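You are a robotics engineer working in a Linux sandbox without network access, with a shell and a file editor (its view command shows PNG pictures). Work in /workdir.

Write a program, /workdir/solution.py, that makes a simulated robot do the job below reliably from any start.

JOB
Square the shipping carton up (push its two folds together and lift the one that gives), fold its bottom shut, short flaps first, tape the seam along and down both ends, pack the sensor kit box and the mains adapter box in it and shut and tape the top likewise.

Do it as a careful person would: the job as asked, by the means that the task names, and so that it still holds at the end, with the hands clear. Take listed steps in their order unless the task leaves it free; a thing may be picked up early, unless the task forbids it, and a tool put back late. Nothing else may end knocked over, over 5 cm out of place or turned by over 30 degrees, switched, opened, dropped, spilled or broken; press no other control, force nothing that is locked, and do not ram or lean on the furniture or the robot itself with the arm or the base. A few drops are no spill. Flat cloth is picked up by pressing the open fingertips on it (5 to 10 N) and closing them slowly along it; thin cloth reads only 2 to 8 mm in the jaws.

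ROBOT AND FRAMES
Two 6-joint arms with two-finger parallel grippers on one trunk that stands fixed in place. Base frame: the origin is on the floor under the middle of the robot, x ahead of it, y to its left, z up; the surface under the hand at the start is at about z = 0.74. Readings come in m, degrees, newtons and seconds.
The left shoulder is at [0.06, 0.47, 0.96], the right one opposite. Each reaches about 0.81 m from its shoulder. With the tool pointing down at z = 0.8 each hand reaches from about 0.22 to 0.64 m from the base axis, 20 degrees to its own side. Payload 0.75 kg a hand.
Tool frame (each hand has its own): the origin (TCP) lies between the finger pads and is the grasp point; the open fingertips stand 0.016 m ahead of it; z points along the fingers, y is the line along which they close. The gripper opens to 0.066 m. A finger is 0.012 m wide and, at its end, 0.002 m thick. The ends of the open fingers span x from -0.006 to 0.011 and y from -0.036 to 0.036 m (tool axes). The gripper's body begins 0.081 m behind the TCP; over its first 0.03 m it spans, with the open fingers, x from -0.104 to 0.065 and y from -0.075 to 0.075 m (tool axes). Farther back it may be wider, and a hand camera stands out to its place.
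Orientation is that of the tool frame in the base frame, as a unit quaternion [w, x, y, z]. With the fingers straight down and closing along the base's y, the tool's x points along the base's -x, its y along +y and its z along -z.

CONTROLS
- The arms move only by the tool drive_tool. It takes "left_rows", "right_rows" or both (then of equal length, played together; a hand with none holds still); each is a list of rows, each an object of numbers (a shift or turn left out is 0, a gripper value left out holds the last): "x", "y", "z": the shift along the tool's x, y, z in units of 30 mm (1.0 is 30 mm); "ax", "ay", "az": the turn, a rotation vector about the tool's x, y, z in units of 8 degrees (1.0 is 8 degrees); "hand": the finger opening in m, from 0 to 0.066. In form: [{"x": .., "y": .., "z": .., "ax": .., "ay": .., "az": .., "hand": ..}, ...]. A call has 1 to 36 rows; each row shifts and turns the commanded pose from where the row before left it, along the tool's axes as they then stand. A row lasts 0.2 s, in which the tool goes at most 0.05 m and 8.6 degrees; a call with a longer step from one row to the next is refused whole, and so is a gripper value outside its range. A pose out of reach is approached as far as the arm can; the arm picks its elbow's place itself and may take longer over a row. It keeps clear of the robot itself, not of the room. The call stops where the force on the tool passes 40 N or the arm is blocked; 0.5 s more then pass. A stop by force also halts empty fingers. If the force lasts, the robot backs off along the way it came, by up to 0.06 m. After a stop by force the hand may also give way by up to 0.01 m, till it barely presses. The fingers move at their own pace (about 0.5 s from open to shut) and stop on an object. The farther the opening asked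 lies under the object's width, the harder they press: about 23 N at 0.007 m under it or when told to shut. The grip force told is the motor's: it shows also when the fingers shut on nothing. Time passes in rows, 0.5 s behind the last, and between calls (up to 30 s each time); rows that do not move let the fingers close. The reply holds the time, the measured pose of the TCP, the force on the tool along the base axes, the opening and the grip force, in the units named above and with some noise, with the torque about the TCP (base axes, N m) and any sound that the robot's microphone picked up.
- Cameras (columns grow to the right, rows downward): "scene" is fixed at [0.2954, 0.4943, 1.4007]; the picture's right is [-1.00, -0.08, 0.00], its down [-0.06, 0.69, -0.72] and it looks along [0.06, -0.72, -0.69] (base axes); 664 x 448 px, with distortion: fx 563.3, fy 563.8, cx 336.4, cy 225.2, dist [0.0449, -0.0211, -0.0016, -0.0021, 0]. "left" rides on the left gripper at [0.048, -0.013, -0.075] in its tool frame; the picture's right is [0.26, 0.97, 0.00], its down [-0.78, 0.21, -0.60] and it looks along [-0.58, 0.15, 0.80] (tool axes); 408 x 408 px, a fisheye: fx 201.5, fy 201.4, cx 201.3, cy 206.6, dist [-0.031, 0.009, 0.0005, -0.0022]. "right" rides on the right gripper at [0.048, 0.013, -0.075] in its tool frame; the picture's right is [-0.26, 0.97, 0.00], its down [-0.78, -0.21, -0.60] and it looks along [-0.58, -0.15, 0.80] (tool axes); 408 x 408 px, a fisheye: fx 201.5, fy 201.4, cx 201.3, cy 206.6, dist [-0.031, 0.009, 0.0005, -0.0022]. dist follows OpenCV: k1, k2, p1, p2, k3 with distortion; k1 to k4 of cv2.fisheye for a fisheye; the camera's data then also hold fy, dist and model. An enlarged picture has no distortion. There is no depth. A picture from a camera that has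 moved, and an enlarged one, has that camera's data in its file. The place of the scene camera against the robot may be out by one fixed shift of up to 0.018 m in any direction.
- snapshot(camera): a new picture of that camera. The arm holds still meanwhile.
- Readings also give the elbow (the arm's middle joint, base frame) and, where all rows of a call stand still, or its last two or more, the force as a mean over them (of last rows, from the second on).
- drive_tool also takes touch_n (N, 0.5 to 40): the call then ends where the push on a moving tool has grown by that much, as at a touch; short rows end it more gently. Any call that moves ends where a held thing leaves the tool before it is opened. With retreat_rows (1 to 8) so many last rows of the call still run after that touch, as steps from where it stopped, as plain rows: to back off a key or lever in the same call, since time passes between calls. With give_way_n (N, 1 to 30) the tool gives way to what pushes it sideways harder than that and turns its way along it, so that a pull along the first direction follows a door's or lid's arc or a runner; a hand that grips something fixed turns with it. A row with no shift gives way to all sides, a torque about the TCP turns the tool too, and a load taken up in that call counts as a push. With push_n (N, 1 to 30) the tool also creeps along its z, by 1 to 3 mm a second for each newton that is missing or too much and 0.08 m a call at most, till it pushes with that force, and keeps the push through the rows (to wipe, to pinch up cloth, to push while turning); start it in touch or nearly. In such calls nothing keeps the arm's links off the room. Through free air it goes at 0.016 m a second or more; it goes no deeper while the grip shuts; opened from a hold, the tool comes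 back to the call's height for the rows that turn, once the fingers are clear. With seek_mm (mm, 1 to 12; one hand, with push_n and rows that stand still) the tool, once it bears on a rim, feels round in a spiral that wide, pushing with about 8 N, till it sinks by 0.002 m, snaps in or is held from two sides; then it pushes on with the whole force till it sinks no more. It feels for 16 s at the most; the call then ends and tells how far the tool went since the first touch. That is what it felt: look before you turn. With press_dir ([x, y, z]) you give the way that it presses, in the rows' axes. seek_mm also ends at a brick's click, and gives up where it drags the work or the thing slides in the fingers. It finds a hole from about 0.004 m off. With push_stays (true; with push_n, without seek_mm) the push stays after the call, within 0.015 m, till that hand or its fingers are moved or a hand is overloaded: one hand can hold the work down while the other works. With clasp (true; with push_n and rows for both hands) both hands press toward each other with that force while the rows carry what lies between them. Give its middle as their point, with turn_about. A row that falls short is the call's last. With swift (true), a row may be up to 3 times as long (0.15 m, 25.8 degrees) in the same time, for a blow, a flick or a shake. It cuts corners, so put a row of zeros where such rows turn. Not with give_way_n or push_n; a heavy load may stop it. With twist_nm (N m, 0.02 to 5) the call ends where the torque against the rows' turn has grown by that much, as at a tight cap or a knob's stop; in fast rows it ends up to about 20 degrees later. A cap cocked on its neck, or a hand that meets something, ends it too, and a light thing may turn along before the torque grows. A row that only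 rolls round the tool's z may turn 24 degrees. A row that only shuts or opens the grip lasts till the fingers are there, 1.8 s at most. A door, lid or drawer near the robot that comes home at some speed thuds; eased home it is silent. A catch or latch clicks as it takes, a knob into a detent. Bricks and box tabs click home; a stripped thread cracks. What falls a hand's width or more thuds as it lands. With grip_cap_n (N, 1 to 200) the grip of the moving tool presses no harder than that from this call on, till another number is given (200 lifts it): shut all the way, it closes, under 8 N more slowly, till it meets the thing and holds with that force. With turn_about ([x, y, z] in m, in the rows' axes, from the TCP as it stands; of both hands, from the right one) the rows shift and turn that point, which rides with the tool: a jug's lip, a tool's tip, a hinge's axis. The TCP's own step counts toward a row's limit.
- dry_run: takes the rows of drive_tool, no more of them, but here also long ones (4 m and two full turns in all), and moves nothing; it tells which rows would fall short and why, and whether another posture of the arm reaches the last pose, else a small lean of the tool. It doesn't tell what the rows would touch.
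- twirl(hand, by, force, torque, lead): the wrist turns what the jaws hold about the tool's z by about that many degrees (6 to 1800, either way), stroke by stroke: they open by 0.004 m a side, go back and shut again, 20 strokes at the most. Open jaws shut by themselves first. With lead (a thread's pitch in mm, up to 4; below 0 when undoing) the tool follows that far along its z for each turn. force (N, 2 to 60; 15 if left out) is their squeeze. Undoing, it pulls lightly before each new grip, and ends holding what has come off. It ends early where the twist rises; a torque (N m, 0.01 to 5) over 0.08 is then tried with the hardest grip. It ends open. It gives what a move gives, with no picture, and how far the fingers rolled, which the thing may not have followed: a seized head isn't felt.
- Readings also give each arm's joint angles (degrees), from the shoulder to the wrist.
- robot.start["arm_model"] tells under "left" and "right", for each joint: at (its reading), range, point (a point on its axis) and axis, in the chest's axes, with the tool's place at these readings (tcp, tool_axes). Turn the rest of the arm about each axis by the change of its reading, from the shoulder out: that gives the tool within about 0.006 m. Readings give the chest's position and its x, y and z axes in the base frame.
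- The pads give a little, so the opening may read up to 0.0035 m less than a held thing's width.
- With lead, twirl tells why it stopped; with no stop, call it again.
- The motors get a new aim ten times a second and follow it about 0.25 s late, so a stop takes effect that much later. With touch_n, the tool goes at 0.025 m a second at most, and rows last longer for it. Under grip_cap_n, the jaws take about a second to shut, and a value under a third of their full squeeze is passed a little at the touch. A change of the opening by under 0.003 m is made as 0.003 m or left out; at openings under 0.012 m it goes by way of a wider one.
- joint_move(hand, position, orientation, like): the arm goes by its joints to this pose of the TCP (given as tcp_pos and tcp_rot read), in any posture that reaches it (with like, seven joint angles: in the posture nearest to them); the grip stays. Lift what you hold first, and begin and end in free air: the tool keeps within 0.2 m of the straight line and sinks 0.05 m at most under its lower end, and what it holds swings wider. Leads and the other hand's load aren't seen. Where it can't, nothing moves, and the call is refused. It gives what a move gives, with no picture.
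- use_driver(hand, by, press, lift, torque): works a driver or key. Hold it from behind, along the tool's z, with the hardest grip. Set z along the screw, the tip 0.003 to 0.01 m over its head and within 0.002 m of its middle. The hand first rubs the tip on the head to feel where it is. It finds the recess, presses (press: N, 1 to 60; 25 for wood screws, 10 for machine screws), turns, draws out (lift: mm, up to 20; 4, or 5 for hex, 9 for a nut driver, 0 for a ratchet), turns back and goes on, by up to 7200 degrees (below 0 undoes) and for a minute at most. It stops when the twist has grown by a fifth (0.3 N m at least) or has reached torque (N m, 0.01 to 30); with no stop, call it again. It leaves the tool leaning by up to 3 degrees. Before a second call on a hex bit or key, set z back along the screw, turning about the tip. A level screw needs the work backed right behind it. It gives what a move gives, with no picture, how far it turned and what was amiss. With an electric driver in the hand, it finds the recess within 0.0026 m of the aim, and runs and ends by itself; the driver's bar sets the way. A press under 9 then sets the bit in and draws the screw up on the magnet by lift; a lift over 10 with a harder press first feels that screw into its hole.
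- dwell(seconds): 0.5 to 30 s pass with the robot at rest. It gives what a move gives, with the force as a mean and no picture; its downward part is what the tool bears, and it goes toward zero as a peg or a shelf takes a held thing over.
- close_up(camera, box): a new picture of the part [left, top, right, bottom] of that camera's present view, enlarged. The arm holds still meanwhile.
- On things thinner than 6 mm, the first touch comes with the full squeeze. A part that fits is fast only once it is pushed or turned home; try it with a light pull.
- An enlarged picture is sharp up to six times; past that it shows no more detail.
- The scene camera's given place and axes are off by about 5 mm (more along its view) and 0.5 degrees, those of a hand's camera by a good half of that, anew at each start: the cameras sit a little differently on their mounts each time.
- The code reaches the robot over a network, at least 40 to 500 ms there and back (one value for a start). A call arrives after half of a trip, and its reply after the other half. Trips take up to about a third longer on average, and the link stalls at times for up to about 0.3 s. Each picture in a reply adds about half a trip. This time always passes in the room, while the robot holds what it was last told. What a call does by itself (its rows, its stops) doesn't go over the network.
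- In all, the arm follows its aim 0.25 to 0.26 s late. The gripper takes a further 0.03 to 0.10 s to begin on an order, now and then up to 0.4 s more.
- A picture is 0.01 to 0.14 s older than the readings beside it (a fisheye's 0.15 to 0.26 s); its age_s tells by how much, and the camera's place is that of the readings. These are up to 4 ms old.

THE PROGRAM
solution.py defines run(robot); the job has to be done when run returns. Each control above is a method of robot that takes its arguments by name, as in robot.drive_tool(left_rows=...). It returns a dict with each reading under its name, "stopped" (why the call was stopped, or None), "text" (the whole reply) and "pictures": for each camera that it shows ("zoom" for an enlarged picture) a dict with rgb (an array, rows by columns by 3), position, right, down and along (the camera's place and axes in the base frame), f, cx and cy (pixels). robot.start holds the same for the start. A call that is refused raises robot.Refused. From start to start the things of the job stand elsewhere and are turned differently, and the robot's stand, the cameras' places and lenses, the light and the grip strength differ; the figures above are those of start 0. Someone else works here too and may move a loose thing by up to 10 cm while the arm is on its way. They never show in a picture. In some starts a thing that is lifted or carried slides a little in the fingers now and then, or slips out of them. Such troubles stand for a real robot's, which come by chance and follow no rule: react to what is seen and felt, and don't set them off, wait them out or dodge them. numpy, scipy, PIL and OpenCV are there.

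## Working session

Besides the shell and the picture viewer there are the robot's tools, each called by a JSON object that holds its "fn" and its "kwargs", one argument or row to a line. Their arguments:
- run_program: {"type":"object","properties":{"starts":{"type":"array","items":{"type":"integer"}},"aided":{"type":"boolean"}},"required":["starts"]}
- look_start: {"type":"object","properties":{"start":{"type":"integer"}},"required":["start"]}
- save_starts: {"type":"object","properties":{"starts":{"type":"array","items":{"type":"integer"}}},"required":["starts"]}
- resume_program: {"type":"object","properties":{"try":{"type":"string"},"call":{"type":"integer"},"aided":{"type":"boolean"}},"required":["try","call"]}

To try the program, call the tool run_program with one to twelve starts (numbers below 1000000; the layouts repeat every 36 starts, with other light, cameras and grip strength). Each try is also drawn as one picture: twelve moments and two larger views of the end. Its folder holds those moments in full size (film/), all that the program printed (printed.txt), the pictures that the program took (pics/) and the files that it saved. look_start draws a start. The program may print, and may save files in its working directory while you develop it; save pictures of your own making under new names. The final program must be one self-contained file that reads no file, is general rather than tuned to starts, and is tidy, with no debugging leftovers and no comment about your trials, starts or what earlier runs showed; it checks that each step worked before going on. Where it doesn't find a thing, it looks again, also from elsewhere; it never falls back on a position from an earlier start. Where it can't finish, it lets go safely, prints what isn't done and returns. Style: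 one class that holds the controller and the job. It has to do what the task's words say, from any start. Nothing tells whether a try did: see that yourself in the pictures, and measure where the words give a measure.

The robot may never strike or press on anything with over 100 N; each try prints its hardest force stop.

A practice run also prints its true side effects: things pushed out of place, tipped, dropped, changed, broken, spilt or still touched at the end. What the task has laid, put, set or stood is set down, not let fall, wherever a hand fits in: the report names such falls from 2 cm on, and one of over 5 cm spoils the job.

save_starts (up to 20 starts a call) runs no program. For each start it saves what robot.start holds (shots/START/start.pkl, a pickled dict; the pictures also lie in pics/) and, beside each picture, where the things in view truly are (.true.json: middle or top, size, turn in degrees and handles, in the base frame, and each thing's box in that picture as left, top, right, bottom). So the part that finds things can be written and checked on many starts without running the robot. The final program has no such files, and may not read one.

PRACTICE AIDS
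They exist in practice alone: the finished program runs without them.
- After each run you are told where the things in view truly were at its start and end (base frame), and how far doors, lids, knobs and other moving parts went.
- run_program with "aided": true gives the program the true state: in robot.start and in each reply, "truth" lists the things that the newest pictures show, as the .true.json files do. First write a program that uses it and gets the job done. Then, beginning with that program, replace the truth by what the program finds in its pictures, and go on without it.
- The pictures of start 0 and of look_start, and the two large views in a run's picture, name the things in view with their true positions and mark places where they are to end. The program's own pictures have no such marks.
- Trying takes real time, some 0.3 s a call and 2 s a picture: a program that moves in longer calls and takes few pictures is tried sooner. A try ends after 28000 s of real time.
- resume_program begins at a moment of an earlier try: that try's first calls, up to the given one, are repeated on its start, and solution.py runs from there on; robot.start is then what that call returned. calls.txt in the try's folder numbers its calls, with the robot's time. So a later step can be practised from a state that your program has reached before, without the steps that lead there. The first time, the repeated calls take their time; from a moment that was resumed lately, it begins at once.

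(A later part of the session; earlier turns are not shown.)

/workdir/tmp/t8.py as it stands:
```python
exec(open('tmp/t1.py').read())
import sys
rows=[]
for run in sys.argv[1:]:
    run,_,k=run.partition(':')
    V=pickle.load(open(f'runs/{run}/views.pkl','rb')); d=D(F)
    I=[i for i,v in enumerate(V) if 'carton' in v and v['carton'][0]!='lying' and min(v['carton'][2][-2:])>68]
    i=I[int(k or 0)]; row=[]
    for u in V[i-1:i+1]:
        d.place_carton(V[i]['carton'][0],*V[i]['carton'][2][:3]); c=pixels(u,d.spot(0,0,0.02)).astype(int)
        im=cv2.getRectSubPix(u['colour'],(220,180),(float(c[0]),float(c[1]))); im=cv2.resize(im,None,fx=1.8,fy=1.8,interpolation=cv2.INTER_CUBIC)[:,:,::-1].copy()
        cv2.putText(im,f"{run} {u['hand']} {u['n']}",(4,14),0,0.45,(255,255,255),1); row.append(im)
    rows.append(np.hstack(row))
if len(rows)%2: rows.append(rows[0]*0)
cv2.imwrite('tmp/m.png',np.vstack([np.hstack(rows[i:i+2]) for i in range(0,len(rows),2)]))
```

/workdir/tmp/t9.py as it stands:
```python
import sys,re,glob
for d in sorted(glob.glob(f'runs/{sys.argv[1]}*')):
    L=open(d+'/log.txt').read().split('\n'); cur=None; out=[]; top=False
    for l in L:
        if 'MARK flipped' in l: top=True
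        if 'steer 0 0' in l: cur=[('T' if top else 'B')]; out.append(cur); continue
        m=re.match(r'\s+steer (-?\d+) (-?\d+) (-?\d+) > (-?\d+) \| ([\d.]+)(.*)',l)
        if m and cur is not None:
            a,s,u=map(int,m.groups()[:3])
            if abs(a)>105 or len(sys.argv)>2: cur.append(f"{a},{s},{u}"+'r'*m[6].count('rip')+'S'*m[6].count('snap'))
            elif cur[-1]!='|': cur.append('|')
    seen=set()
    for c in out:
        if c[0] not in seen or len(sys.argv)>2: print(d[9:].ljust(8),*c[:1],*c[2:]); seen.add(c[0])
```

```bash
cd /workdir; for s in 41 46; do echo == $s; grep -h "tape \[\|Could not\|snap\|MARK laid\|MARK taped\|MARK carried" runs/121_start$s/log.txt | cut -c1-120; done; for s in 37 39 40 42 43 45 47; do grep -h "tape \[" runs/121_start$s/log.txt | tr '\n' ' '; echo; done; python tmp/t9.py 121 2>&1 | cut -c1-200 | head -50; grep -A8 "MARK popped" runs/121_start42/log.txt | cut -c1-150
```

```text
== 41
== MARK carried call 237 t=429.7 real=1207
== MARK laid call 327 t=546.6 real=1557
  !![333] heard: snap
   tape [1 1 1 1 1 1 0 0 0 0] [0 0 1 1]
Could not tape its bottom: the tape doesn't lie right.
== MARK carried call 364 t=631.1 real=1753
         steer 0 0 0.75  snap
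== MARK laid call 437 t=742.0 real=2032
  !![440] heard: snap
   tape [1 1 1 1 1 1 1 1 1 1] [1 1 1 1]
== MARK taped1 call 459 t=801.9 real=2132
== MARK carried call 691 t=1246.6 real=2714
== MARK laid call 777 t=1364.0 real=2930
  !![779] heard: snap
   tape [1 1 1 1 1 1 1 1 1 1] [0 1 1 1]
Could not tape its top: the tape doesn't lie right.
== MARK carried call 803 t=1420.8 real=3026
== MARK laid call 873 t=1534.6 real=3218
  !![875] heard: snap, rip, snap
   tape [1 1 1 1 1 1 1 1 1 1] [1 1 1 1]
== MARK taped2 call 895 t=1587.5 real=3284
== 46
== MARK carried call 202 t=362.1 real=1034
== MARK laid call 275 t=459.8 real=1416
  !![282] heard: snap
   tape [1 1 1 1 1 1 1 1 1 1] [1 1 1 1]
== MARK taped1 call 297 t=511.5 real=1542
== MARK carried call 505 t=880.1 real=2195
         steer 0 0 0.84  snap
  !![567] heard: snap, rip
         steer 121 9 1 > -16 | 0.78  snap, rip
== MARK laid call 568 t=971.0 real=2374
  !![570] heard: rip, snap
   tape [1 1 1 1 1 1 1 1 1 1] [1 1 1 0]
Could not tape its top: the tape doesn't lie right.
== MARK carried call 592 t=1021.2 real=2427
  !![622] heard: rip, snap, rip
         steer -123 6 4 > -3 | 0.8  rip, snap, rip
  !![624] heard: snap, rip
         steer -129 5 12 > -7 | 0.76  snap, rip
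  !![661] heard: snap
         steer 117 6 20 > -16 | 0.77  snap
== MARK laid call 674 t=1131.5 real=2643
  !![675] heard: rip, snap, rip
  !![680] heard: snap
Could not tape its top: the tape broke on the way.
== MARK carried call 701 t=1184.9 real=2722
         steer 0 0 0.82  snap
== MARK laid call 770 t=1288.4 real=2873
  !![771] heard: snap, rip
  !![776] heard: snap
   tape [1 1 1 1 1 1 1 1 1 1] [1 1 0 0]
Could not tape its top: the tape doesn't lie right.
== MARK carried call 795 t=1339.8 real=2965
         steer 0 0 0.74  snap
  !![828] heard: rip, snap, rip
         steer -121 2 4 > -1 | 0.8  rip, snap, rip
  !![830] heard: snap, rip
         steer -124 3 17 > -3 | 0.83  snap, rip
== MARK laid call 864 t=1441.7 real=3149
  !![866] heard: snap, rip
  !![867] heard: snap
   tape [1 1 1 1 1 1 1 1 1 1] [1 1 1 1]
== MARK taped2 call 888 t=1494.5 real=3236
   tape [1 1 1 1 1 1 1 1 1 1] [1 1 1 1]    tape [1 1 1 1 1 1 1 1 1 1] [1 1 1 1] 
   tape [1 1 1 1 1 1 1 1 1 1] [1 1 1 1]    tape [1 1 1 1 1 1 1 1 1 1] [1 1 1 1] 
   tape [1 1 1 1 1 1 1 1 1 1] [1 1 1 1]    tape [1 1 1 1 1 1 1 1 1 1] [1 1 1 1] 
   tape [1 1 1 1 1 1 1 1 1 1] [1 1 1 1]    tape [1 1 1 1 1 1 1 1 1 1] [1 1 1 1] 
   tape [1 1 1 1 1 1 1 1 1 1] [1 1 1 1]    tape [1 1 1 1 1 1 1 1 1 1] [1 1 1 1] 
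   tape [1 1 1 1 1 1 1 1 1 1] [1 1 1 1]    tape [1 1 1 1 1 1 1 1 1 1] [1 1 1 1] 
   tape [1 1 1 1 1 1 1 1 1 1] [1 1 1 1]    tape [1 1 1 1 1 1 1 1 1 1] [1 1 1 1] 
start37  B -124,0,2r -119,0,17r -119,0,37 -119,-4,51 -114,0,70 | 107,0,70 143,-2,38 123,0,30r 124,-1,17r 124,-1,3
start37  T -125,3,-2rrS -125,3,15rS -125,2,34r -124,-1,48r -112,-2,71 | 130,3,37 119,3,30r 117,-4,18r 120,-2,1rS
start38  B -116,-2,8r -116,-2,22r -116,0,40r -113,-4,58 -120,-4,71 | 124,7,49 123,2,30r 123,1,19 123,1,6r
start38  T -119,0,14 -119,0,26 -119,1,41 -139,-3,9 -119,1,9 -119,1,21 -119,0,39 -139,-3,9 -115,-1,8 -120,5,15 -121,5,32 -123,-2,47 -117,-7,69 |
start39  B -122,1,3r -125,-3,18 -123,2,34r -123,-2,49r -114,-2,70 | 128,8,48 114,0,35r 114,-1,20r 114,-3,8r
start39  T -126,3,-2rrS -126,3,13rS -126,2,33r -125,0,49r -113,-2,72 | 107,5,55 128,-1,46 132,-1,40 111,-4,37 111,-7,21r 111,-2,7r
start40  B -108,2,12r -107,1,29r -107,-2,45r | -115,-2,70 | 112,1,64r 116,-3,64 129,4,58 148,3,42 131,3,20r 129,1,16 128,0,5r
start40  T -121,2,8r -122,6,18r -122,0,36r -122,-2,49 -119,-2,70 | 110,3,63r 123,3,41 120,2,30r 123,4,12 123,1,2r
start41  B -109,0,12r -107,-2,28r -106,2,46r | -117,-1,72 | 112,1,65 119,4,66 126,5,66r | 118,29,67 | 120,33,67 |
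start41  T -125,-1,8r -125,2,19r -125,1,36r -124,-2,49 -118,0,69 | 111,25,68 142,38,46 120,37,37 123,50,26 124,51,15 152,53,27 124,51,28 124,52,25 124,52,15 152,50,30 123,50,29 123,52,24 121,51,15
start42  B -117,2,6r -117,1,18r -117,0,37r -117,-1,51 -114,-1,72 | 114,-2,65r 132,5,43 129,0,27r 129,-2,17 129,1,0r
start42  T -120,4,1r -120,1,18r -120,0,36r -119,-2,53 -113,0,73 | 131,8,45 124,1,24r 126,2,16 125,-7,3r
start43  B -118,2,9r -121,0,19r -121,0,37r -119,-3,53 -113,1,70 | 121,4,57 125,0,27r 126,0,17 126,0,7r
start43  T -117,2,8r -121,0,17r -121,1,36r -121,-4,54 -118,0,71 | 126,5,50 126,-1,27r 126,-1,17 122,3,-2rrS
start44  B -109,1,7r -108,2,22r -108,-1,40r | -116,1,68 | 113,-1,64r 115,-1,63 122,-5,62 145,4,44 138,3,18r 138,5,9r 138,3,-3
start44  T -121,3,3r -124,2,15r -125,-1,33r -125,-4,49 -118,-3,69 -106,2,67 |
start45  B -119,3,-2r -119,1,15 -119,0,36r -118,0,49 -116,0,71 | 109,-1,67r 132,3,40 125,3,28r 125,-4,16 126,1,2r
start45  T -123,5,-3rrS -124,1,15rS -123,2,34 -123,-2,49r -117,-2,72 | 127,6,48 121,0,28r 120,-3,17 121,1,5r
start46  B -113,1,11r -111,-2,27r -111,-2,43r -106,-5,61 -117,2,70 | 109,2,68r 112,1,67 128,7,54 127,5,30r 123,2,15r 123,0,5
start46  T -123,1,8r -123,4,17r -123,3,35r -123,0,49 -114,-4,68 | 112,6,57 118,3,27r 121,12,12r 121,9,1rS
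start47  B -112,1,10r -108,0,28r -109,-2,44r | -118,-1,70 | 110,0,68r 113,0,68 130,7,55 131,5,30r 130,0,14r 132,6,1
start47  T -122,2,8r -122,5,19r -122,6,35r -123,0,47 -115,-6,67 | 117,11,53 118,3,31r 120,9,16 120,5,6r
== MARK popped call 120 t=228.9 real=618
[134] lyi true 414 -27 88 20 0 -0 0 0 | guess -24 27 2 | fit -5 -0 -1 -1 -1 4 -2 -3 [0.29 0.68]
Could not stand it on its top: the carton doesn't stand.
   at call 134 273.8 ['stand_up', 'require']
[149] inv true 382 -1 92 4 0 -0 0 0 | guess 8 1 -2 | fit -3 2 0 0 -1 2 2 -2 [0.66 0.23]
== MARK stood call 149 t=327.4 real=871
[170] inv true 384 -4 91 3 108 108 -1 -1 | guess -5 5 1 | fit -1 1 0 -1 -1 -2 1 -2 [0.65]
== MARK short call 170 t=361.9 real=983
[189] inv true 374 -19 90 2 97 97 -1 46 | guess 9 16 1 | fit 1 3 0 0 17 -2 1 -1 [0.59]
```

```bash
cd /workdir; ls runs/121_start44/film runs/121_start38/film; python tmp/t8.py 121_start37 121_start39 121_start40 121_start41 121_start42 121_start43 121_start45 121_start46 121_start47 2>&1 | tail -3; for s in 37 39 40 41 42 43 45 46 47; do echo == $s; awk '/MARK near/{f=1} /MARK carried/{f=0} f' runs/121_start$s/log.txt | grep "^\[\|let up" | cut -c1-130; done; sed -n 526,541p runs/121_start44/calls.txt | tr '\n' ';'
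```

```text
runs/121_start38/film:
00_0s.png
01_51s.png
02_95s.png
03_142s.png
04_204s.png
05_332s.png
06_465s.png
07_719s.png
08_841s.png
09_989s.png
10_1220s.png
11_1409s.png

runs/121_start44/film:
00_0s.png
01_48s.png
02_96s.png
03_140s.png
04_194s.png
05_304s.png
06_423s.png
07_659s.png
08_773s.png
09_908s.png
10_1123s.png
11_1328s.png
== 37
[469] upr true 358 -15 82 -3 105 90 53 50 | guess 24 0 8 | fit 8 -2 0 1 -1 -2 -2 -1 [0.7]
   let up far 49 15
[485] upr true 383 -150 124 -3 105 89 53 50 | guess 7 -5 3 | fit 7 -1 1 0 -0 -0 0 -1 [0.66]
== 39
[486] upr true 380 -6 88 -3 105 89 53 47 | guess 3 4 0 | fit 6 1 0 1 -0 -7 -1 -0 [0.67]
   let up far 59 12
[500] upr true 410 -146 126 -2 105 89 53 47 | guess 5 -9 1 | fit 4 4 1 1 -1 2 -0 -0 [0.65]
[515] upr true 407 -153 125 -3 105 89 53 47 | guess 8 -2 2 | fit 7 5 1 1 -2 2 -1 -1 [0.65 0.65]
== 40
[483] upr true 374 8 89 -3 105 89 53 46 | guess 1 6 0 | fit 2 6 0 1 0 1 0 -0 [0.69]
   let up far 59 8
[497] upr true 386 -158 125 -2 105 89 53 46 | guess 5 3 2 | fit 4 7 0 0 -1 1 -0 -1 [0.72]
== 41
[658] upr true 381 -5 88 -3 105 89 53 48 | guess -3 13 1 | fit -2 12 2 -0 -1 -7 -3 -1 [0.67]
   let up far 59 11
[676] upr true 390 -153 124 -2 105 89 53 48 | guess 0 -2 3 | fit -1 11 1 0 -1 -6 -0 -2 [0.66]
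[691] upr true 388 -158 124 -2 105 89 53 48 | guess 2 4 3 | fit -0 11 1 -0 -2 -6 -0 -2 [0.66 0.67]
== 42
[510] upr true 390 -10 89 -2 105 89 53 48 | guess -4 3 -0 | fit -0 2 -1 1 -1 -6 -2 -1 [0.71]
   let up far 60 9
[525] upr true 418 -146 126 -3 105 89 53 48 | guess -3 -9 1 | fit 2 0 -0 -0 -1 1 1 -1 [0.75]
== 43
[533] upr true 388 -11 88 -2 105 89 53 46 | guess -5 4 -0 | fit -2 0 -1 1 -2 -7 -2 -0 [0.63]
   let up far 57 8
[547] upr true 394 -149 126 -3 105 89 53 46 | guess -4 -6 1 | fit 1 2 1 1 -3 -1 -1 -1 [0.68]
== 45
[533] upr true 391 -8 86 -2 103 89 53 48 | guess -7 6 0 | fit -3 4 0 0 -0 8 -1 -1 [0.73]
   let up far 57 9
[549] upr true 396 -152 125 -2 103 89 53 47 | guess -6 -3 2 | fit -2 3 1 -0 -1 8 1 -1 [0.76]
== 46
[489] upr true 384 -5 87 -2 105 89 53 45 | guess 2 -2 0 | fit 4 -6 -0 2 -1 7 4 0 [0.64]
   let up far 54 9
[505] upr true 388 -147 126 -2 105 89 53 45 | guess 3 -8 1 | fit 4 -1 1 0 -1 0 0 -1 [0.69]
== 47
[468] upr true 377 -1 91 -2 105 89 53 46 | guess -9 -4 -0 | fit -7 -5 -1 0 -1 -3 -0 -0 [0.69]
   let up far 55 10
[484] upr true 402 -145 125 -2 105 89 53 46 | guess -13 -10 2 | fit -10 -5 -0 0 -1 -7 1 -1 [0.67]
526 907.7 s drive_tool;527 908.5 s drive_tool;528 913.1 s drive_tool;529 914.1 s drive_tool;530 915.1 s drive_tool;531 916.0 s drive_tool;532 917.4 s drive_tool;533 918.2 s drive_tool;534 921.8 s drive_tool;535 922.5 s drive_tool;536 924.5 s drive_tool;537 929.7 s drive_tool;538 929.8 s snapshot;539 932.2 s drive_tool;540 932.3 s snapshot;541 937.6 s drive_tool;
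```

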